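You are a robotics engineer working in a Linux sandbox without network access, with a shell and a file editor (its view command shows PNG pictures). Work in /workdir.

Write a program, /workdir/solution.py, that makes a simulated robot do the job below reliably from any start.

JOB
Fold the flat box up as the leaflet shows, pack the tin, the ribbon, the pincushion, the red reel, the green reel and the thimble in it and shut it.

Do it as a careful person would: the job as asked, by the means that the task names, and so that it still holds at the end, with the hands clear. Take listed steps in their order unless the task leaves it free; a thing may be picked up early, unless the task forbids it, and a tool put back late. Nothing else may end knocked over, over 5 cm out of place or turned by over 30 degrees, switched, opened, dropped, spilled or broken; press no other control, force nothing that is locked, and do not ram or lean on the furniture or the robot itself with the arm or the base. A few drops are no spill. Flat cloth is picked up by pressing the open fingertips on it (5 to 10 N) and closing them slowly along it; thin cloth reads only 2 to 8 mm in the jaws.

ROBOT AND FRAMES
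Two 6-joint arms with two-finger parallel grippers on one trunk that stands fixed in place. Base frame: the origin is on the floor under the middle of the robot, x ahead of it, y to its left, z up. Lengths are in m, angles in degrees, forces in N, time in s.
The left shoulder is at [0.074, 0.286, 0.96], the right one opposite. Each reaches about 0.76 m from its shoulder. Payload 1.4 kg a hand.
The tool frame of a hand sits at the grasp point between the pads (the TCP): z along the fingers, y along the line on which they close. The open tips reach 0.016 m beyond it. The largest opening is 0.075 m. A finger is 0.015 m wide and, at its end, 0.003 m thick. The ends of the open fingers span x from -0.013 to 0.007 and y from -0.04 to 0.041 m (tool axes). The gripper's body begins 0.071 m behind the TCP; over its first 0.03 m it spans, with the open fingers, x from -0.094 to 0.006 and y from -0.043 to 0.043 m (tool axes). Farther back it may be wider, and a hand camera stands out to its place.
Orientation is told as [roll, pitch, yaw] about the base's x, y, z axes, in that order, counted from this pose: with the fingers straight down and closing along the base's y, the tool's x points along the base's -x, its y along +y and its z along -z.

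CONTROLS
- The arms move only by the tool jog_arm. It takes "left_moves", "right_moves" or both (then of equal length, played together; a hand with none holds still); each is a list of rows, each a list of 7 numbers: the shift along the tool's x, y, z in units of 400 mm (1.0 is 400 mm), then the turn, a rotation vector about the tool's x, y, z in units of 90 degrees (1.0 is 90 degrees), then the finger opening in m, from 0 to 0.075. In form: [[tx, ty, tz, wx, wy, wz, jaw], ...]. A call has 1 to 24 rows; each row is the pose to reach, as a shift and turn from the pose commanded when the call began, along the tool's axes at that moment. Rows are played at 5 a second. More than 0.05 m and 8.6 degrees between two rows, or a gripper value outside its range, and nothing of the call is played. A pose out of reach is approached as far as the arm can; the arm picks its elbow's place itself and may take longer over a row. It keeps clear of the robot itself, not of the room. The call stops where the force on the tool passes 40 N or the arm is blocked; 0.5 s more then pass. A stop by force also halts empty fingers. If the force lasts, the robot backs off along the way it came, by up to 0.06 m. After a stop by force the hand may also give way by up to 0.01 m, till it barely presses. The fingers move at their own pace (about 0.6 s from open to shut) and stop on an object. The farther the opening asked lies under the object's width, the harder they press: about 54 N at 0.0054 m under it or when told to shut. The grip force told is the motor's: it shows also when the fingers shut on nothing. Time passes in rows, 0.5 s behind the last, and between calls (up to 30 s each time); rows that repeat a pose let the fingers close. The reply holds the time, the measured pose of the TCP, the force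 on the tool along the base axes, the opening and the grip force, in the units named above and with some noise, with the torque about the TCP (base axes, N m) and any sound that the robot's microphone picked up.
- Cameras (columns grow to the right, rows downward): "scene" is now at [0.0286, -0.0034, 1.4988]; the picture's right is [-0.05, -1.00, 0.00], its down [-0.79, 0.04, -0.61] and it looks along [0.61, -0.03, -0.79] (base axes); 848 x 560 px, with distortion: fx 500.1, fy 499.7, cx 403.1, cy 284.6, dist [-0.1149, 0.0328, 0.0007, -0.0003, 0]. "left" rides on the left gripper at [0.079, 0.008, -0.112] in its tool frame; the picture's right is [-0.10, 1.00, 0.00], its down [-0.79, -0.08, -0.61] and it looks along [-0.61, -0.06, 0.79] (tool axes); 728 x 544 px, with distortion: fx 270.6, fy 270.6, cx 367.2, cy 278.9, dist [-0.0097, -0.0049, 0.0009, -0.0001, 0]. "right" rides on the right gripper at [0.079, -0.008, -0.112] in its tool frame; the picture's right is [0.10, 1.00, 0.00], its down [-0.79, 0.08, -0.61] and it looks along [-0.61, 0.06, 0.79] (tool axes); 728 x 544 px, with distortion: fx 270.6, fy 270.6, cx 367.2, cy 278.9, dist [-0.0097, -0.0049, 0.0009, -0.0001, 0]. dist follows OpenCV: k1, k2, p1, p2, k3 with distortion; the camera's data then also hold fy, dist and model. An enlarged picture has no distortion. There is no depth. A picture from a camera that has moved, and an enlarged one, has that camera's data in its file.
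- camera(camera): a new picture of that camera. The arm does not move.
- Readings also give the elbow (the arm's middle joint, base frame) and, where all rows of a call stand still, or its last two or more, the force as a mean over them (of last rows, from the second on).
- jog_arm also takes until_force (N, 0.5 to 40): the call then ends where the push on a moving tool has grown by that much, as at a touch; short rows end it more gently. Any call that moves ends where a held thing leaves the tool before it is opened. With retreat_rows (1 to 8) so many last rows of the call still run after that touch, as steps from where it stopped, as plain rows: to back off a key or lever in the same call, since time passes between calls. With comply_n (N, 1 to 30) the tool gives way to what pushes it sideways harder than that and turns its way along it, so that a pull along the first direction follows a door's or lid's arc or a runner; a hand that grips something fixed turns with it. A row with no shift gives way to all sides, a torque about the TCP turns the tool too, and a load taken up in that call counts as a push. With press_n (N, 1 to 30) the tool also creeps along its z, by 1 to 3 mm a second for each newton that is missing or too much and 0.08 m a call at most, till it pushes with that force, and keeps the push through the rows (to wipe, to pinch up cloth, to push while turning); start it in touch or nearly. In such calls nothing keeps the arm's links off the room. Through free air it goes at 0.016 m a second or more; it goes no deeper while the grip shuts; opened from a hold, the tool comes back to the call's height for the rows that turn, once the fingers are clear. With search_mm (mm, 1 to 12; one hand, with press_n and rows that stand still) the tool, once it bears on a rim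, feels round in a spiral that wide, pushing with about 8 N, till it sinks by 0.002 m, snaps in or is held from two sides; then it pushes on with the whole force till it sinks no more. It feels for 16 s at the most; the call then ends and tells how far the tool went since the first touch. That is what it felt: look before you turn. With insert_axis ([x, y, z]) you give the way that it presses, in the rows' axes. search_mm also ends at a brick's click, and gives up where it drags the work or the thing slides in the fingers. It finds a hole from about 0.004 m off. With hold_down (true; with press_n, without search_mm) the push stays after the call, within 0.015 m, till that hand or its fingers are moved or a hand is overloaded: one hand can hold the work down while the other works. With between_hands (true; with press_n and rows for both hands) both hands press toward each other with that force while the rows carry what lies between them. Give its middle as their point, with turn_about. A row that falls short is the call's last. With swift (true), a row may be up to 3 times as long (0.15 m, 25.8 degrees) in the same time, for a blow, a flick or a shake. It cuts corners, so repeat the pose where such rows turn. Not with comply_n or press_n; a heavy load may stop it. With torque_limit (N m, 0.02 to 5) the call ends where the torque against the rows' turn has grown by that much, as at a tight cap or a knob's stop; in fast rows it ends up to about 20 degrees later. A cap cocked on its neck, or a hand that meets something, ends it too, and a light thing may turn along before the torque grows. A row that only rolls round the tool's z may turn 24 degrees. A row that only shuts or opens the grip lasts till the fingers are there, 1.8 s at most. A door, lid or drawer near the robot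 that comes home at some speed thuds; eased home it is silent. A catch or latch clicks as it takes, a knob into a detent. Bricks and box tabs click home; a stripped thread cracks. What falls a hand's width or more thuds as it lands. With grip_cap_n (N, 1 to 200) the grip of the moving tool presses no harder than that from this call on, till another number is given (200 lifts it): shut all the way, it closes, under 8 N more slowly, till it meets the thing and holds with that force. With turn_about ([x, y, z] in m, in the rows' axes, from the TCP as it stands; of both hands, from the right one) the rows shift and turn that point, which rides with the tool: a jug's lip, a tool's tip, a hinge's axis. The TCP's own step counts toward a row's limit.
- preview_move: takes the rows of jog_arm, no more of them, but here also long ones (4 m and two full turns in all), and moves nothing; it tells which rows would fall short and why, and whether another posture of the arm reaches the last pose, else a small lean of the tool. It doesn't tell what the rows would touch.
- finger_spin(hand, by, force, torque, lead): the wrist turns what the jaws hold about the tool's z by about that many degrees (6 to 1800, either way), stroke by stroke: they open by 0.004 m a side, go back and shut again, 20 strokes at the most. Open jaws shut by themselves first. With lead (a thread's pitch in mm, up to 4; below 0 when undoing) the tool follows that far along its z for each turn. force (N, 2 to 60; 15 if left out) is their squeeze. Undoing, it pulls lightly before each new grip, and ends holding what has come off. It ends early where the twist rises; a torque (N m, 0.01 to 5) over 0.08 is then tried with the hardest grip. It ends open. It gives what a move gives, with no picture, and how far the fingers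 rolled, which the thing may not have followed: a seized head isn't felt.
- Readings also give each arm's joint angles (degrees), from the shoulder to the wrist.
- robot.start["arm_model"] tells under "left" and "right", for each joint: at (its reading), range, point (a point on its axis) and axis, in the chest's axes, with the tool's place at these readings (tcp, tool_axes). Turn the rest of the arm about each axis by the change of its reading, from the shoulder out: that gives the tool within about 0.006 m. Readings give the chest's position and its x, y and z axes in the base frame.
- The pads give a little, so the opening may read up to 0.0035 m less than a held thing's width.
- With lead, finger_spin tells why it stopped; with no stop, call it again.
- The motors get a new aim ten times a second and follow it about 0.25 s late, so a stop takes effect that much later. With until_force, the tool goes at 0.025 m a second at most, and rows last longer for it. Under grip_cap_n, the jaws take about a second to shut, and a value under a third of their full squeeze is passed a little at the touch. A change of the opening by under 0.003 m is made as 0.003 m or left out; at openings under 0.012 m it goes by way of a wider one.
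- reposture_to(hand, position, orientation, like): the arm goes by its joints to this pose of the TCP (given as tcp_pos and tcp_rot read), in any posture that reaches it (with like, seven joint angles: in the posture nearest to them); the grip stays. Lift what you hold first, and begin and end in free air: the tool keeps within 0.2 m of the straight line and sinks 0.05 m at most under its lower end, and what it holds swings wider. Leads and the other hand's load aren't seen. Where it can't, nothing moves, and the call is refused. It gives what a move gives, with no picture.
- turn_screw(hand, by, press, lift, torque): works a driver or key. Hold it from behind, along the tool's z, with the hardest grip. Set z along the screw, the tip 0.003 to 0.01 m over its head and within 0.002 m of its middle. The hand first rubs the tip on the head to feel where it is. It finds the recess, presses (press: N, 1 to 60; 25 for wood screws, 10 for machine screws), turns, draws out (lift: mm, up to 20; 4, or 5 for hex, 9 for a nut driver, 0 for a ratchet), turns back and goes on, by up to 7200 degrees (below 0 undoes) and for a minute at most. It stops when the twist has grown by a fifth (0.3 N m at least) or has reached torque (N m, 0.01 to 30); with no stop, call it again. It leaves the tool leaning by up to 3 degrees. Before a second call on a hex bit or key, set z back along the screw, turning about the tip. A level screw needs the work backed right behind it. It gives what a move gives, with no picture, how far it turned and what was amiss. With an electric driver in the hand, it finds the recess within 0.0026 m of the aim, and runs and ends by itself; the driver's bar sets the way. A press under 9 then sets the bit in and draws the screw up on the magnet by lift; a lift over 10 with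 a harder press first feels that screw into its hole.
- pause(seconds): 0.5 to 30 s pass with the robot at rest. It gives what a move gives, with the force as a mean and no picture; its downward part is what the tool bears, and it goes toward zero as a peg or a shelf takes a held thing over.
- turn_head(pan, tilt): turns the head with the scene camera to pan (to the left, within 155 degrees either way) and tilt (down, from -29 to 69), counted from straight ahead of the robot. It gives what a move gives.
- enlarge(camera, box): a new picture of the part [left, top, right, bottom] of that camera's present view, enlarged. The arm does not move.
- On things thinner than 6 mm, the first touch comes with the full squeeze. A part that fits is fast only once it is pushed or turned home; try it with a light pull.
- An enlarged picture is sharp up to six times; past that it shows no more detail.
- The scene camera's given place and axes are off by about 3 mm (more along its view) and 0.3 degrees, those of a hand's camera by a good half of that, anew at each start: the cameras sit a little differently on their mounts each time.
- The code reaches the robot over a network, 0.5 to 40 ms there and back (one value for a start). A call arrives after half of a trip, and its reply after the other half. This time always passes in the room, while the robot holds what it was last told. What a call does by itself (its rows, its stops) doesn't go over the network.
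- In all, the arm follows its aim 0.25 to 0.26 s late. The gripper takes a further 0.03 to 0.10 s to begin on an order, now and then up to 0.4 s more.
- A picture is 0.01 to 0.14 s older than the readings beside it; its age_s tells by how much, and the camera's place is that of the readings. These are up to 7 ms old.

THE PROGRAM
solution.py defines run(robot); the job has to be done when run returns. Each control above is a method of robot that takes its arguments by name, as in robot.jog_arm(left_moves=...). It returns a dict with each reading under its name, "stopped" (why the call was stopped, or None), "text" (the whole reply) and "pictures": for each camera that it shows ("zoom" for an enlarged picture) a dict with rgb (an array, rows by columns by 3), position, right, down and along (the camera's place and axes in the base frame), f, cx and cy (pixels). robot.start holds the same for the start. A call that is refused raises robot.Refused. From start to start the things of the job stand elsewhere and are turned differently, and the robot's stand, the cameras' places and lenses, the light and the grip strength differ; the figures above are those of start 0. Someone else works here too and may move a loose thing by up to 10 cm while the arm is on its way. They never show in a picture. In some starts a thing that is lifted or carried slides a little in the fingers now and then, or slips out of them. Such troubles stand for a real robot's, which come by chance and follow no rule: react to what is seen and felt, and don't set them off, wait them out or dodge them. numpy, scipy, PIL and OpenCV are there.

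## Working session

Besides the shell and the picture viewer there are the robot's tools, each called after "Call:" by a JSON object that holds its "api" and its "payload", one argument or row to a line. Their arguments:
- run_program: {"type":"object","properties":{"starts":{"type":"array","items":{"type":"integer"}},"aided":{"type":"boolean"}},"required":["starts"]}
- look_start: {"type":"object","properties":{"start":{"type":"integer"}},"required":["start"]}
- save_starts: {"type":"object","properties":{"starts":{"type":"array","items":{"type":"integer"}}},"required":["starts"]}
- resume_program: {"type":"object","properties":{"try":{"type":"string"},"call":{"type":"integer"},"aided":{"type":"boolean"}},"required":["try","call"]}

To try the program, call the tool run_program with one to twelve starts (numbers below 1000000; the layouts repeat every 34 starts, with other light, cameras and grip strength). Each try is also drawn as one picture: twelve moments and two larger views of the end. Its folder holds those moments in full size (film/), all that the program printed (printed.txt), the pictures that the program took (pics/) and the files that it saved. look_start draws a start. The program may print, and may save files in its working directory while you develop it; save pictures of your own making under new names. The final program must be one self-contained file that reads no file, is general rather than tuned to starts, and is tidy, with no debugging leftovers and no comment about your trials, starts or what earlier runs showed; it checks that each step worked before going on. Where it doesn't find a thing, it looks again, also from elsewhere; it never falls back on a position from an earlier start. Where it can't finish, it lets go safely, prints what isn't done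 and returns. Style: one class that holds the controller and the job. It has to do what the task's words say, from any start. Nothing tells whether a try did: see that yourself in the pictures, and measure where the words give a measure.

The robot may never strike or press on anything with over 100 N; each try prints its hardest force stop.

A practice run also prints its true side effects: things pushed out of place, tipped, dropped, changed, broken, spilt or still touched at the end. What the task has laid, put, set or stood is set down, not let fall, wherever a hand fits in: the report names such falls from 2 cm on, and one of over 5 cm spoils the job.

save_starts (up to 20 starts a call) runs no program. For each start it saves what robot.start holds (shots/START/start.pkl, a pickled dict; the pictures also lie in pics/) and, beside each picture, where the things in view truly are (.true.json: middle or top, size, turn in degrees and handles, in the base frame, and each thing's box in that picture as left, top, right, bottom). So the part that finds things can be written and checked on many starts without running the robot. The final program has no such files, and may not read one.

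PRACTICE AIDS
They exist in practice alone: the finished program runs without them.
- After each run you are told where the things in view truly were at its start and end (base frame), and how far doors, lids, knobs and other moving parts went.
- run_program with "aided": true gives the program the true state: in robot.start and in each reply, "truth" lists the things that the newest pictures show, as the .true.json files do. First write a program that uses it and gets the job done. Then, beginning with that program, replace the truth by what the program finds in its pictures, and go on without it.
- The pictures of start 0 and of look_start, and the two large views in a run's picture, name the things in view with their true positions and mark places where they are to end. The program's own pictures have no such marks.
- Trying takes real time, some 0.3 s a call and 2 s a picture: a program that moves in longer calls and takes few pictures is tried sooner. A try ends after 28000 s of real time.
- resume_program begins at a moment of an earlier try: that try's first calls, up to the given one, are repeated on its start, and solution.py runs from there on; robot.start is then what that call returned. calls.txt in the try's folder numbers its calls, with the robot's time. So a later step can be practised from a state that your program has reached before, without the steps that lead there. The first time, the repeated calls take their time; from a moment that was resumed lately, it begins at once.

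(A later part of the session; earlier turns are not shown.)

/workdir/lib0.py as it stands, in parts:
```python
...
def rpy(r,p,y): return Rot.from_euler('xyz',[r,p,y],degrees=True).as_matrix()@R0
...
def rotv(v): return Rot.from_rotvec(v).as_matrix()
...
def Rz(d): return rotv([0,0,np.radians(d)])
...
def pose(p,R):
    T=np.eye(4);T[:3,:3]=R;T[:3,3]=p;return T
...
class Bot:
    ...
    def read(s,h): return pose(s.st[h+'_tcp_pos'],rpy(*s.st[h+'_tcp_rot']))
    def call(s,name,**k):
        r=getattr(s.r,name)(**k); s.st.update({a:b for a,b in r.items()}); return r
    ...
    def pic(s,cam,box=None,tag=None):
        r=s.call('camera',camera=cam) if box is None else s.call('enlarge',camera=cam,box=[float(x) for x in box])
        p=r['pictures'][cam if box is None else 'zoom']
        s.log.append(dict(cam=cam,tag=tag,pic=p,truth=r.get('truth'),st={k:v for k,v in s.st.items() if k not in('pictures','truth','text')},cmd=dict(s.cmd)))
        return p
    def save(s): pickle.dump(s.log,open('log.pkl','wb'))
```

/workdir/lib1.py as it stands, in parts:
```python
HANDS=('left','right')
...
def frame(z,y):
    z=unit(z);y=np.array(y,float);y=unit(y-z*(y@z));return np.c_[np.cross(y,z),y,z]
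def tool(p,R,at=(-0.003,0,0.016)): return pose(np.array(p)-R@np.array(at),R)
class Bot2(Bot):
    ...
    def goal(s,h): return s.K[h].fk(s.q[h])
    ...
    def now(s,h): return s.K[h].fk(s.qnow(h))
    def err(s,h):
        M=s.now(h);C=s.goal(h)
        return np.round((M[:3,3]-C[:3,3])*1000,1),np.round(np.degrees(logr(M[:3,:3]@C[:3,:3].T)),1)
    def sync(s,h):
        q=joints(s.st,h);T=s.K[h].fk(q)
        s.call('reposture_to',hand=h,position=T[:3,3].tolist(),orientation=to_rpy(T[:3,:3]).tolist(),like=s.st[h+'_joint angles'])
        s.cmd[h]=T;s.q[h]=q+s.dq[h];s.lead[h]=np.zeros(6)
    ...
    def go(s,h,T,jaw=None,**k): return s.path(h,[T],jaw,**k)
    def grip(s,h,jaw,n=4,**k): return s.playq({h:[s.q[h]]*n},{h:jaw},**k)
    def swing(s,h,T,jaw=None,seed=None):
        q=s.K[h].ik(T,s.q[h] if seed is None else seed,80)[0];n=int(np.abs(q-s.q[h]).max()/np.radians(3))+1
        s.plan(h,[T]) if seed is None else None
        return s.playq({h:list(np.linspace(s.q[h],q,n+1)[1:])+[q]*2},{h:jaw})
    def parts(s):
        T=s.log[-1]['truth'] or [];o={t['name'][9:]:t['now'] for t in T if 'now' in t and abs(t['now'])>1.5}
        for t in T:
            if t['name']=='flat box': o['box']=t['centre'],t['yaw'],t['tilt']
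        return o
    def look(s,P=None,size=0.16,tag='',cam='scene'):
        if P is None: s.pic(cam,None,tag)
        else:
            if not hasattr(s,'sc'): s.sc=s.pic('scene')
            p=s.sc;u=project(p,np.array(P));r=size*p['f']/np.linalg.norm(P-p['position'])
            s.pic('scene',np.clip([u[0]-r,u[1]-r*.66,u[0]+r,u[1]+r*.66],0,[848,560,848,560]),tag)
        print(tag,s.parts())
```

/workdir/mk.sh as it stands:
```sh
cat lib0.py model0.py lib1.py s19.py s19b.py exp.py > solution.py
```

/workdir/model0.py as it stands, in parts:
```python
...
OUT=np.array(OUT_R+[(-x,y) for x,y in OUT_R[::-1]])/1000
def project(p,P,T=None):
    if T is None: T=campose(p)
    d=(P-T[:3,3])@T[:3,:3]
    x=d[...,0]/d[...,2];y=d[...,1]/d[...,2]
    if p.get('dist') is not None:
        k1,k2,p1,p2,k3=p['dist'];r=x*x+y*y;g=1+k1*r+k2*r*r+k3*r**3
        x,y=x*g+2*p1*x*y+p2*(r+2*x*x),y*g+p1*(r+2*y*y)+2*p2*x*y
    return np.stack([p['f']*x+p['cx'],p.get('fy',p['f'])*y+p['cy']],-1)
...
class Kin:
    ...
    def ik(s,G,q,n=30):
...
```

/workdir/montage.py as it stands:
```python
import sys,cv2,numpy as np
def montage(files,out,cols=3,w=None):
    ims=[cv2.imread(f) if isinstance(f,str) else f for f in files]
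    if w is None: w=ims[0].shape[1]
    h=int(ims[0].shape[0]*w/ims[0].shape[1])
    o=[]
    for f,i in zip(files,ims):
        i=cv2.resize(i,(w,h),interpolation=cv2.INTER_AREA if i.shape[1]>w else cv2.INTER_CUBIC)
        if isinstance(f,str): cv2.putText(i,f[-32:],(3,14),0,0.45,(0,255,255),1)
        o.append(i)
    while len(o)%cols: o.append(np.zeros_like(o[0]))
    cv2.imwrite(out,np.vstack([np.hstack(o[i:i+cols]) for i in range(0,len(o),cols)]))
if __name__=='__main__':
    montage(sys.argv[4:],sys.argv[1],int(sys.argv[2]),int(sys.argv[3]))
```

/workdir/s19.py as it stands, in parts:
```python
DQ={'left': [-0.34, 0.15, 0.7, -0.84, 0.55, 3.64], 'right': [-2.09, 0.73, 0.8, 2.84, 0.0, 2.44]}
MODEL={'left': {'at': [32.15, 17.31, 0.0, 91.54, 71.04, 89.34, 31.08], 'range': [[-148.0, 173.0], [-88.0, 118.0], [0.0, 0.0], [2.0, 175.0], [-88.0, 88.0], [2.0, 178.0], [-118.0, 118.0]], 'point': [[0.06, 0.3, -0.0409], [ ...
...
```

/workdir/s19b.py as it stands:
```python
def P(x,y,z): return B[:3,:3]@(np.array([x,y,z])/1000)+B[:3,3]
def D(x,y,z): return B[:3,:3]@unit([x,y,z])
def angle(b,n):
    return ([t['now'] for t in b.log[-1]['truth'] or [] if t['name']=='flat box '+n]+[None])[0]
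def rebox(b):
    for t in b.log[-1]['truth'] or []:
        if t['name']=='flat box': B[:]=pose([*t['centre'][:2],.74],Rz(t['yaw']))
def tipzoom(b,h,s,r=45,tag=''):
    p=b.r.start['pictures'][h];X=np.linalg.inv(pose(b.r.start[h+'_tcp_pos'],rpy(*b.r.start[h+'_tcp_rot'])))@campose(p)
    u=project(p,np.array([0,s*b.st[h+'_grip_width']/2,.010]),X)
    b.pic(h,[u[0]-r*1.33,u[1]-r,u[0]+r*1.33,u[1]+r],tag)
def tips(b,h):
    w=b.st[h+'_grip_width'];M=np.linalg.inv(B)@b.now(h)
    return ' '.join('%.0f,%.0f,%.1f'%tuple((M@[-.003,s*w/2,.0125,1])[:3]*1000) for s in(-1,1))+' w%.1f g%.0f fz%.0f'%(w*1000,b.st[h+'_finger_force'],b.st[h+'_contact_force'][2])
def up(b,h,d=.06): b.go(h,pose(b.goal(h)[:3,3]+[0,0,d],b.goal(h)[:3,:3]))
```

Call:
{"api": "run_program", "payload": {
  "starts": [19],
  "aided": true
}}

```text
start 19: the program ran to its end; ended at 87 s after 77 calls; force stops 0; side effects: none; picture: runs/019_start19/film.png
truly, at the start (base frame, m): flat box middle [0.356, 0.097, 0.741], turned -3.0 degrees; tin middle [0.455, -0.147, 0.75], turned -59.0 degrees; flat box inside top [0.356, 0.099, 0.743], turned -3.0 degrees; ribbon middle [0.536, -0.123, 0.75], turned -149.0 degrees; pincushion middle [0.611, -0.041, 0.754], turned -13.0 degrees; red reel middle [0.578, -0.215, 0.755], turned -128.0 degrees; green reel middle [0.695, -0.074, 0.755], turned -25.0 degrees; thimble middle [0.322, -0.168, 0.751], turned -140.0 degrees; flat box left side middle [0.243, 0.103, 0.741], turned to -0.0 degrees (shut 90.0, open 0.0); flat box back wall middle [0.361, 0.19, 0.741], turned to -0.0 degrees (shut 90.0, open 0.0); flat box left back ear middle [0.249, 0.196, 0.741], turned to 0.0 degrees (shut 90.0, open 0.0); flat box front wall middle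 [0.351, 0.004, 0.741], turned to -0.0 degrees (shut 90.0, open 0.0); flat box left front ear middle [0.238, 0.011, 0.741], turned to -0.0 degrees (shut 90.0, open 0.0); flat box wall top middle [0.349, -0.026, 0.741], turned to -0.0 degrees (shut 90.0, open 0.0); flat box right side middle [0.469, 0.091, 0.741], turned to -0.0 degrees (shut 90.0, open 0.0); flat box inner wall middle [0.347, -0.055, 0.741], turned to -0.0 degrees (shut 90.0, open 0.0)
truly, at the end (base frame, m): flat box middle [0.336, 0.096, 0.742], turned -4.0 degrees; tin middle [0.455, -0.147, 0.75], turned -59.0 degrees; flat box inside top [0.336, 0.098, 0.743], turned -4.0 degrees; ribbon middle [0.536, -0.123, 0.75], turned -149.0 degrees; pincushion middle [0.611, -0.041, 0.754], turned -13.0 degrees; red reel middle [0.578, -0.215, 0.755], turned -128.0 degrees; green reel middle [0.695, -0.074, 0.755], turned -25.0 degrees; thimble middle [0.322, -0.168, 0.751], turned -140.0 degrees; flat box right back ear middle [0.455, 0.182, 0.742], turned to -0.0 degrees (shut 90.0, open 0.0); flat box right lid wing middle [0.449, 0.274, 0.742], turned to 0.1 degrees (shut 90.0, open 0.0); flat box right side middle [0.449, 0.089, 0.742], turned to 0.4 degrees (shut 90.0, open 0.0); flat box back wall middle [0.342, 0.189, 0.742], turned to -0.0 degrees (shut 90.0, open 0.0); flat box lid middle [0.347, 0.277, 0.741], turned to 0.0 degrees (shut 90.0, open 0.0); flat box right front ear middle [0.443, -0.003, 0.742], turned to 0.0 degrees (shut 90.0, open 0.0); flat box lid flap middle [0.353, 0.36, 0.742], turned to 0.0 degrees (shut 90.0, open 0.0); flat box front wall middle [0.33, 0.003, 0.742], turned to 0.0 degrees (shut 90.0, open 0.0)
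truly, parts that move: flat box left side turns from 90 (shut) to 0 (open) degrees: -0 at the start, -0 to -0 on the way, -0 at the end; flat box back wall turns from 90 (shut) to 0 (open) degrees: -0 at the start, -0 to -0 on the way, -0 at the end; flat box left back ear turns from 90 (shut) to 0 (open) degrees: 0 at the start, 0 to 0 on the way, 0 at the end; flat box front wall turns from 90 (shut) to 0 (open) degrees: -0 at the start, -0 to 0.1 on the way, 0 at the end; flat box left front ear turns from 90 (shut) to 0 (open) degrees: -0 at the start, -0 to -0 on the way, -0 at the end; flat box wall top turns from 90 (shut) to 0 (open) degrees: -0 at the start, -0 to -0 on the way, -0 at the end; flat box right side turns from 90 (shut) to 0 (open) degrees: -0 at the start, -0 to 1.3 on the way, 0.4 at the end; flat box inner wall turns from 90 (shut) to 0 (open) degrees: -0 at the start, -0 to -0 on the way, -0 at the end
down 20 -12 78,18,1.5 147,18,-0.7 w69.1 g0 fz10
   65.5 78,19,1.6 143,18,-0.8 w65.0 g0 fz10
   62.0 79,19,1.6 141,19,-0.9 w62.4 g1 fz10
   58.5 81,18,1.5 140,18,-0.8 w59.2 g4 fz10
   55.0 83,19,1.6 139,18,-0.5 w55.7 g3 fz9
   51.5 85,18,1.7 138,18,-0.2 w52.5 g4 fz9
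   48.0 88,18,1.5 137,18,-0.0 w49.0 g3 fz9
   44.5 90,18,1.7 136,18,0.4 w45.8 g5 fz10
   41.0 93,18,1.7 135,17,0.6 w41.6 g4 fz10
   37.5 96,18,1.6 134,17,0.7 w38.4 g5 fz10
{'box': ([0.35, 0.097, 0.741], -4.0, 0)}
down 20 -28 77,20,0.8 146,20,-1.4 w68.8 g0 fz15
   65.5 78,20,0.7 144,20,-1.7 w65.9 g1 fz14
   62.0 78,20,0.7 140,20,-1.9 w61.8 g1 fz15
   58.5 79,21,0.7 140,20,-1.8 w60.2 g7 fz15
   55.0 82,21,0.4 139,20,-1.6 w56.3 g7 fz14
   51.5 86,20,0.8 138,20,-1.0 w52.5 g6 fz16
   48.0 88,20,0.8 137,19,-0.6 w48.6 g2 fz15
   44.5 91,19,0.6 136,19,-0.7 w45.8 g7 fz14
   41.0 94,19,0.8 136,19,-0.1 w41.9 g6 fz14
   37.5 97,19,0.6 135,18,-0.1 w38.1 g7 fz15
{'box': ([0.346, 0.097, 0.741], -4.0, 0)}
down 20 -45 78,21,-0.0 146,21,-2.7 w68.8 g0 fz21
   65.5 78,21,-0.1 145,21,-2.7 w66.6 g3 fz21
   62.0 80,21,-0.1 143,21,-2.7 w63.0 g4 fz21
   58.5 82,21,0.1 142,21,-2.2 w59.8 g10 fz20
   55.0 85,21,-0.1 141,21,-2.1 w56.6 g10 fz21
   51.5 88,20,-0.1 141,21,-1.9 w53.4 g10 fz21
   48.0 91,20,-0.2 140,20,-1.6 w49.3 g7 fz20
   44.5 91,20,-0.2 140,20,-1.5 w49.0 g29 fz20
{'box': ([0.343, 0.097, 0.741], -4.0, 0)}
down 95 -20 78,97,0.9 147,97,-1.3 w68.8 g0 fz14
   65.5 79,97,0.8 144,97,-1.6 w65.9 g1 fz14
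   62.0 79,97,0.6 142,97,-1.8 w62.4 g3 fz14
   58.5 81,97,0.7 140,97,-1.8 w58.9 g3 fz15
   55.0 83,97,0.6 139,97,-1.7 w56.3 g8 fz14
   51.5 86,97,0.8 138,97,-1.0 w52.2 g6 fz14
   48.0 88,97,0.9 138,97,-0.7 w49.3 g7 fz14
   44.5 92,97,-0.7 139,96,-1.8 w46.4 g22 fz14
   41.0 93,97,-0.8 139,96,-1.9 w46.1 g56 fz15
{'box': ([0.343, 0.096, 0.742], -5.0, 0)}
```

```bash
cd /workdir
cat > exp.py <<'EOF'
def hinge(p,a,deg):
    R=rotv(D(*a)*np.radians(deg));p=P(*p);return pose(p-R@p,R)
def run(robot):
  b=Bot2(robot,MODEL,DQ)
  try:
    for h in HANDS: b.sync(h)
    b.call('turn_head',pan=15,tilt=62)
    b.go('left',pose([0.36,0.3,0.92],rpy(0,0,0)),jaw=0.075)
    RH=frame(D(0,0.45,-1.0),D(-1,0,0));H=(-40,-45)
    b.swing('right',tool(P(*H,100),RH),jaw=0.04)
    b.go('right',tool(P(*H,16),RH))
    b.go('right',tool(P(*H,-16),RH),step=.005)
    h='left';y=95
    def T(x,z,th,jaw,s=-1):
        th=np.radians(th);R=frame(D(np.sin(th),0,-np.cos(th)),D(np.cos(th),0,np.sin(th)))
        return tool(P(x,y,z),R,(-0.003,s*jaw/2,0.0125))
    b.swing(h,T(83,25,-2,.063),jaw=.063)
    b.go(h,T(83,10,-2,.063),step=.008)
    b.go(h,T(83,-20,-2,.063),step=.008);print('down',tips(b,h))
    b.grip(h,0,n=4,grip_cap_n=30);print('shut',tips(b,h))
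    b.go(h,T(83,-2,-2,.063),step=.008);print('eased',tips(b,h),b.st[h+'_moment']);G=b.goal(h)
    for a in (5,10,15,20,30,40,50,60):
        b.go(h,hinge((86.5,0,1.5),(0,-1,0),a)@G,turn=3,hold=2);b.pic(h)
        print(a,tips(b,h),b.st[h+'_moment'],b.st[h+'_contact_force'],b.err(h)[1],b.parts())
    b.look(P(100,50,20),.15,'end')
    b.go(h,b.goal(h)@pose([0,.004,0],np.eye(3)),jaw=.058);b.pic(h);print('open',b.parts())
    b.go(h,b.goal(h)@pose([0,.0,-.05],np.eye(3)));b.pic(h);print('away',b.parts())
    b.call('pause',seconds=10);b.pic(h);print('later',b.parts())
    b.look(P(100,50,20),.15,'end')
  finally: b.save()
EOF
sh mk.sh && python3 dry.py
```

```text
!! near 14 hands 12 table 44
!! near 15 hands -6 table 44
!! near 16 hands -17 table 44
!! near 17 hands -19 table 32
!! near 18 hands -17 table 19
!! near 19 hands -16 table 31
!! near 20 hands -16 table 44
dry ok
```

```bash
cd /workdir && python3 - <<'EOF'
s=open('exp.py').read()
i=s.index("    b.go('left',pose([0.36");j=s.index("    h='left';y=95")
s=s[:i]+s[j:]
s=s.replace("b.go(h,T(83,-2,-2,.063),step=.008)","b.go(h,T(83,-5,-2,.063),step=.008)")
s=s.replace("b.go(h,hinge((86.5,0,1.5),(0,-1,0),a)@G,","b.go(h,pose([0,0,-.008],np.eye(3))@hinge((86.5,0,1.5),(0,-1,0),a)@pose([0,0,.008],np.eye(3))@G,")
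open('exp.py','w').write(s)
EOF
sh mk.sh && python3 dry.py
```

```text
!! near 14 hands 252 table 13
dry ok
```

Call:
{"api": "run_program", "payload": {
  "starts": [19],
  "aided": true
}}

```text
start 19: the program ran to its end; ended at 44 s after 34 calls; force stops 0; side effects: kit box right back ear is still touched; kit box back is still touched; picture: runs/020_start19/film.png
truly, at the start (base frame, m): flat box middle [0.356, 0.097, 0.741], turned -3.0 degrees; tin middle [0.455, -0.147, 0.75], turned -59.0 degrees; flat box inside top [0.356, 0.099, 0.743], turned -3.0 degrees; ribbon middle [0.536, -0.123, 0.75], turned -149.0 degrees; pincushion middle [0.611, -0.041, 0.754], turned -13.0 degrees; red reel middle [0.578, -0.215, 0.755], turned -128.0 degrees; green reel middle [0.695, -0.074, 0.755], turned -25.0 degrees; thimble middle [0.322, -0.168, 0.751], turned -140.0 degrees; flat box left side middle [0.243, 0.103, 0.741], turned to -0.0 degrees (shut 90.0, open 0.0); flat box back wall middle [0.361, 0.19, 0.741], turned to -0.0 degrees (shut 90.0, open 0.0); flat box left back ear middle [0.249, 0.196, 0.741], turned to 0.0 degrees (shut 90.0, open 0.0); flat box front wall middle [0.351, 0.004, 0.741], turned to -0.0 degrees (shut 90.0, open 0.0); flat box left front ear middle [0.238, 0.011, 0.741], turned to -0.0 degrees (shut 90.0, open 0.0); flat box wall top middle [0.349, -0.026, 0.741], turned to -0.0 degrees (shut 90.0, open 0.0); flat box right side middle [0.469, 0.091, 0.741], turned to -0.0 degrees (shut 90.0, open 0.0); flat box inner wall middle [0.347, -0.055, 0.741], turned to -0.0 degrees (shut 90.0, open 0.0)
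truly, at the end (base frame, m): flat box middle [0.312, 0.103, 0.75], turned -3.0 degrees; tin middle [0.455, -0.147, 0.75], turned -59.0 degrees; flat box inside top [0.312, 0.105, 0.751], turned -3.0 degrees; ribbon middle [0.536, -0.123, 0.75], turned -149.0 degrees; pincushion middle [0.611, -0.041, 0.754], turned -13.0 degrees; red reel middle [0.578, -0.215, 0.755], turned -128.0 degrees; green reel middle [0.695, -0.074, 0.755], turned -25.0 degrees; thimble middle [0.322, -0.168, 0.751], turned -140.0 degrees; flat box right back ear middle [0.426, 0.189, 0.773], turned to -1.9 degrees (shut 90.0, open 0.0); flat box right lid wing middle [0.424, 0.281, 0.754], turned to 0.1 degrees (shut 90.0, open 0.0); flat box right side middle [0.42, 0.096, 0.769], turned to 30.7 degrees (shut 90.0, open 0.0); flat box back wall middle [0.317, 0.196, 0.751], turned to -6.2 degrees (shut 90.0, open 0.0); flat box lid middle [0.323, 0.284, 0.748], turned to 1.7 degrees (shut 90.0, open 0.0); flat box right front ear middle [0.415, 0.004, 0.765], turned to -0.0 degrees (shut 90.0, open 0.0); flat box lid flap middle [0.328, 0.367, 0.746], turned to 0.1 degrees (shut 90.0, open 0.0); flat box left back ear middle [0.205, 0.202, 0.748], turned to 0.0 degrees (shut 90.0, open 0.0)
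truly, parts that move: flat box left side turns from 90 (shut) to 0 (open) degrees: -0 at the start, -0 to -0 on the way, -0 at the end; flat box back wall turns from 90 (shut) to 0 (open) degrees: -0 at the start, -6.3 to -0 on the way, -6.2 at the end; flat box left back ear turns from 90 (shut) to 0 (open) degrees: 0 at the start, 0 to 0 on the way, 0 at the end; flat box front wall turns from 90 (shut) to 0 (open) degrees: -0 at the start, -0 to -0 on the way, 0 at the end; flat box left front ear turns from 90 (shut) to 0 (open) degrees: -0 at the start, -0 to -0 on the way, -0 at the end; flat box wall top turns from 90 (shut) to 0 (open) degrees: -0 at the start, -0 to -0 on the way, -0 at the end; flat box right side turns from 90 (shut) to 0 (open) degrees: -0 at the start, -0.4 to 59.1 on the way, 30.7 at the end; flat box inner wall turns from 90 (shut) to 0 (open) degrees: -0 at the start, -0 to -0 on the way, -0 at the end
down 83,94,1.0 146,94,-1.2 w63.0 g0 fz12
shut 91,94,-0.0 137,94,-1.8 w46.4 g26 fz12
eased 91,94,2.5 137,94,0.8 w46.4 g26 fz0 [0.05, -0.03, 0.07]
5 90,93,2.0 137,93,4.1 w46.4 g26 fz2 [-0.05, 0.23, -0.1] [4.3, -2.8, 2.4] [-0.4  0.3 -0.2] {'right side': 3.9, 'box': ([0.356, 0.097, 0.741], -3.0, 0)}
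10 90,93,2.0 136,93,8.0 w46.4 g26 fz3 [-0.06, 0.32, -0.09] [4.1, -1.8, 3.1] [-0.1  0.5 -0.2] {'right side': 8.6, 'box': ([0.356, 0.097, 0.741], -3.0, 0)}
15 90,93,2.4 135,93,12.8 w46.4 g26 fz4 [-0.03, 0.35, -0.08] [3.8, -2.4, 4.1] [-0.2  0.1 -0.2] {'right side': 13.8, 'box': ([0.356, 0.097, 0.741], -3.0, 0)}
20 90,93,2.1 134,93,16.4 w46.4 g26 fz3 [0.02, 0.37, -0.07] [2.7, -1.5, 2.6] [ 0.1  0.1 -0.1] {'right side': 17.8, 'box': ([0.356, 0.097, 0.741], -3.0, 0)}
30 89,94,2.9 130,94,24.5 w46.4 g26 fz4 [-0.03, 0.42, -0.03] [2.3, -2.1, 3.5] [-0.1  0.2 -0.2] {'right back ear': -1.9, 'right side': 27.4, 'box': ([0.356, 0.097, 0.741], -3.0, 0)}
40 88,94,3.9 125,94,32.5 w46.4 g26 fz4 [-0.09, 0.35, -0.02] [0.2, -0.2, 3.5] [ 0.3  0.1 -0.2] {'right back ear': -2.5, 'right side': 37.4, 'box': ([0.357, 0.097, 0.742], -3.0, 0)}
50 92,96,4.7 122,95,39.9 w46.4 g26 fz7 [-0.05, 0.37, 0.02] [-0.2, -0.7, 7.4] [ 0.5 -1.4  0.2] {'right back ear': -3.1, 'right side': 48.7, 'box': ([0.362, 0.098, 0.742], -3.0, 0)}
60 92,96,6.4 115,96,46.5 w46.4 g26 fz6 [0.01, 0.28, -0.03] [0.1, -0.7, 6.3] [ 0.4 -1.8  0.1] {'right back ear': -3.6, 'right side': 59.1, 'box': ([0.364, 0.098, 0.742], -3.0, 0)}
end {'right back ear': -3.6, 'right side': 59.1, 'box': ([0.364, 0.098, 0.742], -3.0, 0)}
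open {'right back ear': -2.5, 'back wall': -5.3, 'right side': 39.5, 'lid': 3.8, 'box': ([0.366, 0.097, 0.743], -3.0, 2)}
away {'right back ear': -2.1, 'right side': 30.7, 'back wall': -6.3, 'lid': 1.7, 'box': ([0.313, 0.103, 0.75], -3.0, 4)}
later {'right back ear': -1.9, 'right side': 30.7, 'back wall': -6.2, 'lid': 1.7, 'box': ([0.312, 0.103, 0.75], -3.0, 4)}
end {'right back ear': -1.9, 'right side': 30.7, 'back wall': -6.2, 'lid': 1.7, 'box': ([0.312, 0.103, 0.75], -3.0, 4)}
```

```bash
cd /workdir
cat >> s19b.py <<'EOF'
def hinge(p,a,deg):
    R=rotv(D(*a)*np.radians(deg));p=P(*p);return pose(p-R@p,R)
def lift(d): return pose([0,0,d/1000],np.eye(3))
EOF
cat > exp.py <<'EOF'
def rock(b,h,name,c,u,W,back,dn,cap,top,th0=-1.5):
    c=np.array([*c,0.]);u=np.array([*u,0.]);Z=np.array([0,0,1.]);jaw=(back+W+4)/1000
    def T(x,z,th,jaw,sg):
        th=np.radians(th);R=frame(D(*(u*np.sin(th)-Z*np.cos(th))),sg*D(*(u*np.cos(th)+Z*np.sin(th))))
        return tool(P(*(c+u*x+Z*z)),R,(-0.003,-sg*jaw/2,0.0125))
    sg=min((1,-1),key=lambda g:abs(b.K[h].ik(T(0,0,0,jaw,g),b.q[h]*[1,1,1,1,1,0],80)[0][5]))
    def tp():
        w=b.st[h+'_grip_width'];M=np.linalg.inv(B)@b.now(h);o=[(M@[-.003,s*sg*w/2,.0125,1])[:3]*1000-c for s in(-1,1)]
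        return ' '.join('%.0f,%.1f'%(p@u,p[2]) for p in o)+' w%.1f g%.0f fz%.0f'%(w*1000,b.st[h+'_finger_force'],b.st[h+'_contact_force'][2])
    b.swing(h,T(-back,25,th0,jaw,sg),jaw=jaw,seed=b.q[h]*[1,1,1,1,1,0])
    b.go(h,T(-back,10,th0,jaw,sg),step=.008)
    b.go(h,T(-back,dn,th0,jaw,sg),step=.008);print(name,'down',tp())
    b.grip(h,0,n=2,grip_cap_n=cap);print('  shut',tp());j=b.st[h+'_grip_width']
    if j<.04 and W>48 or j<.036: a=0
    else:
      x=-back+(jaw-j)*500
      for th in (6,15,top):
        b.go(h,T(x,dn,th,j,sg),turn=3,hold=0);b.pic(h);a=angle(b,name) or 0;print('  ',th,tp(),b.parts())
        if a<2: break
    j=b.st[h+'_grip_width']
    b.go(h,lift(-dn-3)@b.goal(h),hold=0)
    b.go(h,b.goal(h)@pose([0,sg*.004,0],np.eye(3)),jaw=min(j+.01,.075),hold=3);b.pic(h);print('  open',b.parts())
    up(b,h);b.pic(h);print('  away',b.parts());rebox(b)
    return a
def run(robot):
  b=Bot2(robot,MODEL,DQ)
  try:
    for h in HANDS: b.sync(h)
    b.call('turn_head',pan=15,tilt=62)
    h='left'
    rock(b,h,'right side',(86.5,20),(1,0),53.5,14,-45,12,35)>15 or rock(b,h,'right side',(86.5,20),(1,0),53.5,5,-55,25,35)
    rock(b,h,'inner wall',(0,-126.3),(0,-1),50.7,16,-55,16,35)>15 or rock(b,h,'inner wall',(0,-126.3),(0,-1),50.7,5,-55,25,35)
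    rock(b,h,'right lid wing',(82,197),(1,0),45.6,5,-55,25,45)>15 or rock(b,h,'right lid wing',(82,197),(1,0),45.6,20,-45,10,45)
    rock(b,h,'lid flap',(0,243.1),(0,1),44.6,20,-45,14,55)>15 or rock(b,h,'lid flap',(0,243.1),(0,1),44.6,5,-55,25,55)
  finally: b.save()
EOF
sh mk.sh && python3 dry.py
```

```text
!! near 23 hands 9 table 108
!! near 30 hands 4 table 113
dry ok
```

Call:
{"api": "run_program", "payload": {
  "starts": [19],
  "aided": true
}}

```text
start 19: the program crashed; ended at 72 s after 43 calls; force stops 1, the hardest at 40 N; side effects: none; picture: runs/021_start19/film.png
truly, at the start (base frame, m): flat box middle [0.356, 0.097, 0.741], turned -3.0 degrees; tin middle [0.455, -0.147, 0.75], turned -59.0 degrees; flat box inside top [0.356, 0.099, 0.743], turned -3.0 degrees; ribbon middle [0.536, -0.123, 0.75], turned -149.0 degrees; pincushion middle [0.611, -0.041, 0.754], turned -13.0 degrees; red reel middle [0.578, -0.215, 0.755], turned -128.0 degrees; green reel middle [0.695, -0.074, 0.755], turned -25.0 degrees; thimble middle [0.322, -0.168, 0.751], turned -140.0 degrees; flat box left side middle [0.243, 0.103, 0.741], turned to -0.0 degrees (shut 90.0, open 0.0); flat box back wall middle [0.361, 0.19, 0.741], turned to -0.0 degrees (shut 90.0, open 0.0); flat box left back ear middle [0.249, 0.196, 0.741], turned to 0.0 degrees (shut 90.0, open 0.0); flat box front wall middle [0.351, 0.004, 0.741], turned to -0.0 degrees (shut 90.0, open 0.0); flat box left front ear middle [0.238, 0.011, 0.741], turned to -0.0 degrees (shut 90.0, open 0.0); flat box wall top middle [0.349, -0.026, 0.741], turned to -0.0 degrees (shut 90.0, open 0.0); flat box right side middle [0.469, 0.091, 0.741], turned to -0.0 degrees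 (shut 90.0, open 0.0); flat box inner wall middle [0.347, -0.055, 0.741], turned to -0.0 degrees (shut 90.0, open 0.0)
truly, at the end (base frame, m): flat box middle [0.411, 0.092, 0.742], turned 0.0 degrees; tin middle [0.455, -0.147, 0.75], turned -59.0 degrees; flat box inside top [0.411, 0.094, 0.743], turned 0.0 degrees; ribbon middle [0.536, -0.123, 0.75], turned -149.0 degrees; pincushion middle [0.611, -0.041, 0.754], turned -13.0 degrees; red reel middle [0.578, -0.215, 0.755], turned -128.0 degrees; green reel middle [0.695, -0.074, 0.755], turned -25.0 degrees; thimble middle [0.322, -0.168, 0.751], turned -140.0 degrees; flat box right front ear middle [0.523, -0.001, 0.746], turned to 0.0 degrees (shut 90.0, open 0.0); flat box front wall middle [0.41, -0.001, 0.742], turned to 0.0 degrees (shut 90.0, open 0.0); flat box right side middle [0.523, 0.092, 0.746], turned to 9.0 degrees (shut 90.0, open 0.0); flat box wall top middle [0.41, -0.031, 0.742], turned to 0.0 degrees (shut 90.0, open 0.0); flat box inner wall middle [0.41, -0.06, 0.742], turned to 0.0 degrees (shut 90.0, open 0.0); flat box right back ear middle [0.524, 0.184, 0.746], turned to 0.0 degrees (shut 90.0, open 0.0); flat box back wall middle [0.411, 0.185, 0.742], turned to -0.0 degrees (shut 90.0, open 0.0); flat box left front ear middle [0.297, 0.0, 0.742], turned to 0.0 degrees (shut 90.0, open 0.0)
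truly, parts that move: flat box left side turns from 90 (shut) to 0 (open) degrees: -0 at the start, -0 to -0 on the way, -0 at the end; flat box back wall turns from 90 (shut) to 0 (open) degrees: -0 at the start, -0 to -0 on the way, -0 at the end; flat box left back ear turns from 90 (shut) to 0 (open) degrees: 0 at the start, 0 to 0 on the way, 0 at the end; flat box front wall turns from 90 (shut) to 0 (open) degrees: -0 at the start, -0 to 0.1 on the way, 0 at the end; flat box left front ear turns from 90 (shut) to 0 (open) degrees: -0 at the start, -0 to -0 on the way, 0 at the end; flat box wall top turns from 90 (shut) to 0 (open) degrees: -0 at the start, -0 to -0 on the way, 0 at the end; flat box right side turns from 90 (shut) to 0 (open) degrees: -0 at the start, -0 to 18.9 on the way, 9 at the end; flat box inner wall turns from 90 (shut) to 0 (open) degrees: -0 at the start, -0 to -0 on the way, 0 at the end
.093, 0.741], -2.0, 0)}
STOP stopped in row 6 (left hand): the force on the tool passed its limit at 40 N (the readings are from after the stop); the commanded pose is now the measured one
   35 14,5.2 52,25.7 w43.8 g0 fz0 {'right side': 9.0, 'box': ([0.408, 0.088, 0.741], -2.0, 0)}
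   note ['stops so far: 1, the hardest at 40 N']
   note ['stops so far: 1, the hardest at 40 N']
  open {'right side': 9.0, 'box': ([0.406, 0.089, 0.742], -2.0, 0)}
   note ['stops so far: 1, the hardest at 40 N']
  away {'right side': 9.0, 'box': ([0.406, 0.089, 0.742], -2.0, 0)}
   note ['stops so far: 1, the hardest at 40 N']
   note ['stops so far: 1, the hardest at 40 N']
   note ['stops so far: 1, the hardest at 40 N']
   note ['stops so far: 1, the hardest at 40 N']
inner wall down -83,12.2 -38,4.2 w70.7 g0 fz2
   note ['stops so far: 1, the hardest at 40 N']
  shut -53,4.6 -53,4.6 w0.0 g8 fz2
   note ['stops so far: 1, the hardest at 40 N']
   note ['stops so far: 1, the hardest at 40 N']
  open {'right side': 9.0, 'box': ([0.411, 0.092, 0.742], 0.0, 0)}
Traceback (most recent call last):
  File "solution.py", line 217, in run
    rock(b,h,'inner wall',(0,-126.3),(0,-1),50.7,16,-55,16,35)>15 or rock(b,h,'inner wall',(0,-126.3),(0,-1),50.7,5,-55,25,35)
    ~~~~^^^^^^^^^^^^^^^^^^^^^^^^^^^^^^^^^^^^^^^^^^^^^^^^^^^^^^
  File "solution.py", line 208, in rock
    up(b,h);b.pic(h);print('  away',b.parts());rebox(b)
    ~~^^^^^
  File "solution.py", line 182, in up
    def up(b,h,d=.06): b.go(h,pose(b.goal(h)[:3,3]+[0,0,d],b.goal(h)[:3,:3]))
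                       ~~~~^^^^^^^^^^^^^^^^^^^^^^^^^^^^^^^^^^^^^^^^^^^^^^^^^^
  File "solution.py", line 147, in go
    def go(s,h,T,jaw=None,**k): return s.path(h,[T],jaw,**k)
                                       ~~~~~~^^^^^^^^^^^^^^^
  File "solution.py", line 144, in path
    qs=s.plan(h,P)
  File "solution.py", line 122, in plan
    if e>1e-3 or (m<K.lim[:,0]+.03).any() or (m>K.lim[:,1]-.03).any(): raise Exception(f'unreachable {h} {T[:3,3]} {np.degrees(m)} {e}')
                                                                       ^^^^^^^^^^^^^^^^^^^^^^^^^^^^^^^^^^^^^^^^^^^^^^^^^^^^^^^^^^^^^^^^^
Exception: unreachable left [ 0.3978 -0.0608  0.8085] [44.1883 79.0855 14.9202 86.9398 90.5598 38.2242] 0.0022689107709839254
```

```bash
cd /workdir && head -20 runs/021_start19/printed.txt | cut -c1-160
```

```text
right side down -14,-0.2 57,-2.8 w71.0 g1 fz21
  shut -12,-0.2 55,-2.8 w66.6 g10 fz20
   6 -12,1.4 54,8.1 w66.2 g9 fz19 {'right side': 10.2, 'box': ([0.358, 0.097, 0.741], -3.0, 0)}
   15 -7,2.0 44,16.1 w53.1 g1 fz20 {'right side': 2.2, 'box': ([0.361, 0.096, 0.741], -3.0, 0)}
   35 29,5.0 37,11.4 w9.9 g0 fz7 {'right side': 2.3, 'box': ([0.395, 0.091, 0.741], -2.0, 0)}
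  open {'right side': 2.3, 'box': ([0.393, 0.093, 0.742], -2.0, 0)}
  away {'right side': 2.3, 'box': ([0.393, 0.093, 0.742], -2.0, 0)}
right side down -5,-0.3 58,-2.7 w62.7 g1 fz20
  shut 4,-0.4 54,-1.6 w49.3 g22 fz20
   6 4,0.8 53,6.3 w49.3 g22 fz19 {'right side': 9.0, 'box': ([0.393, 0.093, 0.741], -2.0, 0)}
   15 4,1.9 50,15.3 w47.7 g22 fz21 {'right side': 18.9, 'box': ([0.393, 0.093, 0.741], -2.0, 0)}
STOP stopped in row 6 (left hand): the force on the tool passed its limit at 40 N (the readings are from after the stop); the commanded pose is now the measured
   35 14,5.2 52,25.7 w43.8 g0 fz0 {'right side': 9.0, 'box': ([0.408, 0.088, 0.741], -2.0, 0)}
   note ['stops so far: 1, the hardest at 40 N']
   note ['stops so far: 1, the hardest at 40 N']
  open {'right side': 9.0, 'box': ([0.406, 0.089, 0.742], -2.0, 0)}
   note ['stops so far: 1, the hardest at 40 N']
  away {'right side': 9.0, 'box': ([0.406, 0.089, 0.742], -2.0, 0)}
   note ['stops so far: 1, the hardest at 40 N']
   note ['stops so far: 1, the hardest at 40 N']
```

```bash
cd /workdir
cat top.py tab.py; ls -t tmp | head -40; python3 -c "
import json,glob
for n in range(20):
    f=glob.glob(f'shots/{n}/pics/*scene*.true.json')[0];d=json.load(open(f))
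    if n==0: print(type(d), str(d)[:700])
"
```

```text
exec(open('lib0.py').read());exec(open('model0.py').read())
from montage import montage
import json
O=[]
def top(p,z,res=0.003):
    X,Y=np.meshgrid(np.arange(1.0,-0.05,-res),np.arange(0.95,-0.5,-res),indexing='ij')
    P=np.stack([X,Y,X*0+z],-1);uv=project(p,P).astype(np.float32)
    d=(P-p['position']);bad=(d@p['along'])/np.linalg.norm(d,axis=2)<0.6;uv[bad]=-1
    im=np.clip(cv2.remap(p['rgb'],uv[...,0],uv[...,1],cv2.INTER_LINEAR)[...,::-1]*1.5,0,255).astype(np.uint8)
    f=lambda x,y:(int((0.95-y)/res),int((1-x)/res))
    for x in np.arange(0,1.01,.1):
        for y in np.arange(-.5,.95,.1): cv2.circle(im,f(x,y),1,(0,0,255) if abs(y)<1e-6 or abs(x-.5)<1e-6 else (0,255,255),-1)
    return im,f
for s in (0,1,3,4,7,9,13,14,16,17,18):
    p=pickle.load(open(f'shots/{s}/start.pkl','rb'))['pictures']['scene'];im,f=top(p,.74)
    t=[t for c in('scene','left','right') for t in json.load(open(f'shots/{s}/pics/000_{c}.true.json'))['things'] if t['name']=='flat box'][0]
    Q=OUT@Rz(t['yaw'])[:2,:2].T+t['centre'][:2];cv2.polylines(im,[np.array([f(*q) for q in Q])],True,(0,255,0))
    cv2.putText(im,str(s),(5,20),0,.7,(255,255,255),2);O.append(im)
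O.append(top(pickle.load(open(f'shots/9/start.pkl','rb'))['pictures']['scene'],.893)[0])
montage(O,'tmp/m1.png',4)
import json,pickle,glob,sys
for s in sorted(int(x.split('/')[1]) for x in glob.glob('shots/*')):
    T={}
    for c in ['scene','left','right']:
        for t in json.load(open(f'shots/{s}/pics/000_{c}.true.json'))['things']: T[t['name']]=t
    d=pickle.load(open(f'shots/{s}/start.pkl','rb'))
    b=T.get('flat box',{})
    print(s,b.get('centre'),b.get('size'),b.get('yaw'),' '.join(f"{n[:3]}:{T[n]['centre'][0]:.2f},{T[n]['centre'][1]:.2f}" for n in ['tin','ribbon','pincushion','red reel','green reel','thimble'] if n in T),'chest',d['chest position'][2],[n for n in T if not n.startswith('flat box') and n not in ['tin','ribbon','pincushion','red reel','green reel','thimble']])
m1.png
cal1.pkl
f24.png
f23.png
f22.png
f21.png
f20.png
f19.png
f18.png
f17.png
f16.png
f14.png
f13.png
f12.png
f11.png
f10.png
f9.png
f8.png
f7.png
f6.png
rect.png
m2.png
<class 'dict'> {'time_s': 0.0, 'things': [{'name': 'flat box', 'centre': [0.498, 0.106, 0.741], 'size': [0.173, 0.133, 0.003], 'yaw': 1.0, 'tilt': 0, 'foot_top_z': [0.74, 0.743], 'box': [292, 299, 365, 321]}, {'name': 'tin', 'centre': [0.68, -0.237, 0.75], 'size': [0.048, 0.048, 0.02], 'yaw': -122.0, 'tilt': 0, 'foot_top_z': [0.74, 0.76], 'box': [492, 240, 516, 263]}, {'name': 'flat box inside', 'top': [0.498, 0.108, 0.743], 'size': [0.146, 0.096], 'yaw': 1.0}, {'name': 'ribbon', 'centre': [0.442, -0.177, 0.75], 'size': [0.046, 0.046, 0.02], 'yaw': -116.0, 'tilt': 0, 'foot_top_z': [0.74, 0.76], 'box': [479, 343, 508, 372]}, {'name': 'pincushion', 'centre': [0.463, -0.255, 0.754], 'size': [0.046, 0.046, 0.0
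```

```bash
cd /workdir && cat > maps.py <<'EOF'
exec(open('lib0.py').read());exec(open('model0.py').read())
from montage import montage
import json
O=[];res=.004
for s in range(20):
    p=pickle.load(open(f'shots/{s}/start.pkl','rb'))['pictures']['scene']
    X,Y=np.meshgrid(np.arange(0.92,0.0,-res),np.arange(0.72,-0.44,-res),indexing='ij')
    P=np.stack([X,Y,X*0+.74],-1);uv=project(p,P).astype(np.float32)
    d=(P-p['position']);bad=(d@p['along'])/np.linalg.norm(d,axis=2)<0.6;uv[bad]=-1
    im=np.clip(cv2.remap(p['rgb'],uv[...,0],uv[...,1],cv2.INTER_LINEAR)[...,::-1]*1.4,0,255).astype(np.uint8)
    f=lambda x,y:(int((0.72-y)/res),int((.92-x)/res))
    for x in np.arange(0,.91,.1):
        for y in np.arange(-.4,.71,.1): cv2.circle(im,f(x,y),1,(0,0,255) if abs(y)<1e-6 or abs(x-.5)<1e-6 else (0,255,255),-1)
    T={t['name']:t for c in('scene','left','right') for t in json.load(open(f'shots/{s}/pics/000_{c}.true.json'))['things']};t=T['flat box']
    Q=OUT@Rz(t['yaw'])[:2,:2].T+t['centre'][:2];cv2.polylines(im,[np.array([f(*q) for q in Q])],True,(0,255,0))
    for n in ['tin','ribbon','pincushion','red reel','green reel','thimble']:
        if n in T: cv2.circle(im,f(*T[n]['centre'][:2]),6,(255,0,255),1)
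    cv2.putText(im,str(s),(5,20),0,.7,(255,255,255),2);O.append(im)
cv2.imwrite('tmp/m1.png',np.vstack([np.hstack(O[i:i+5]) for i in range(0,20,5)]))
EOF
python3 maps.py
```

```text
(no output)
```

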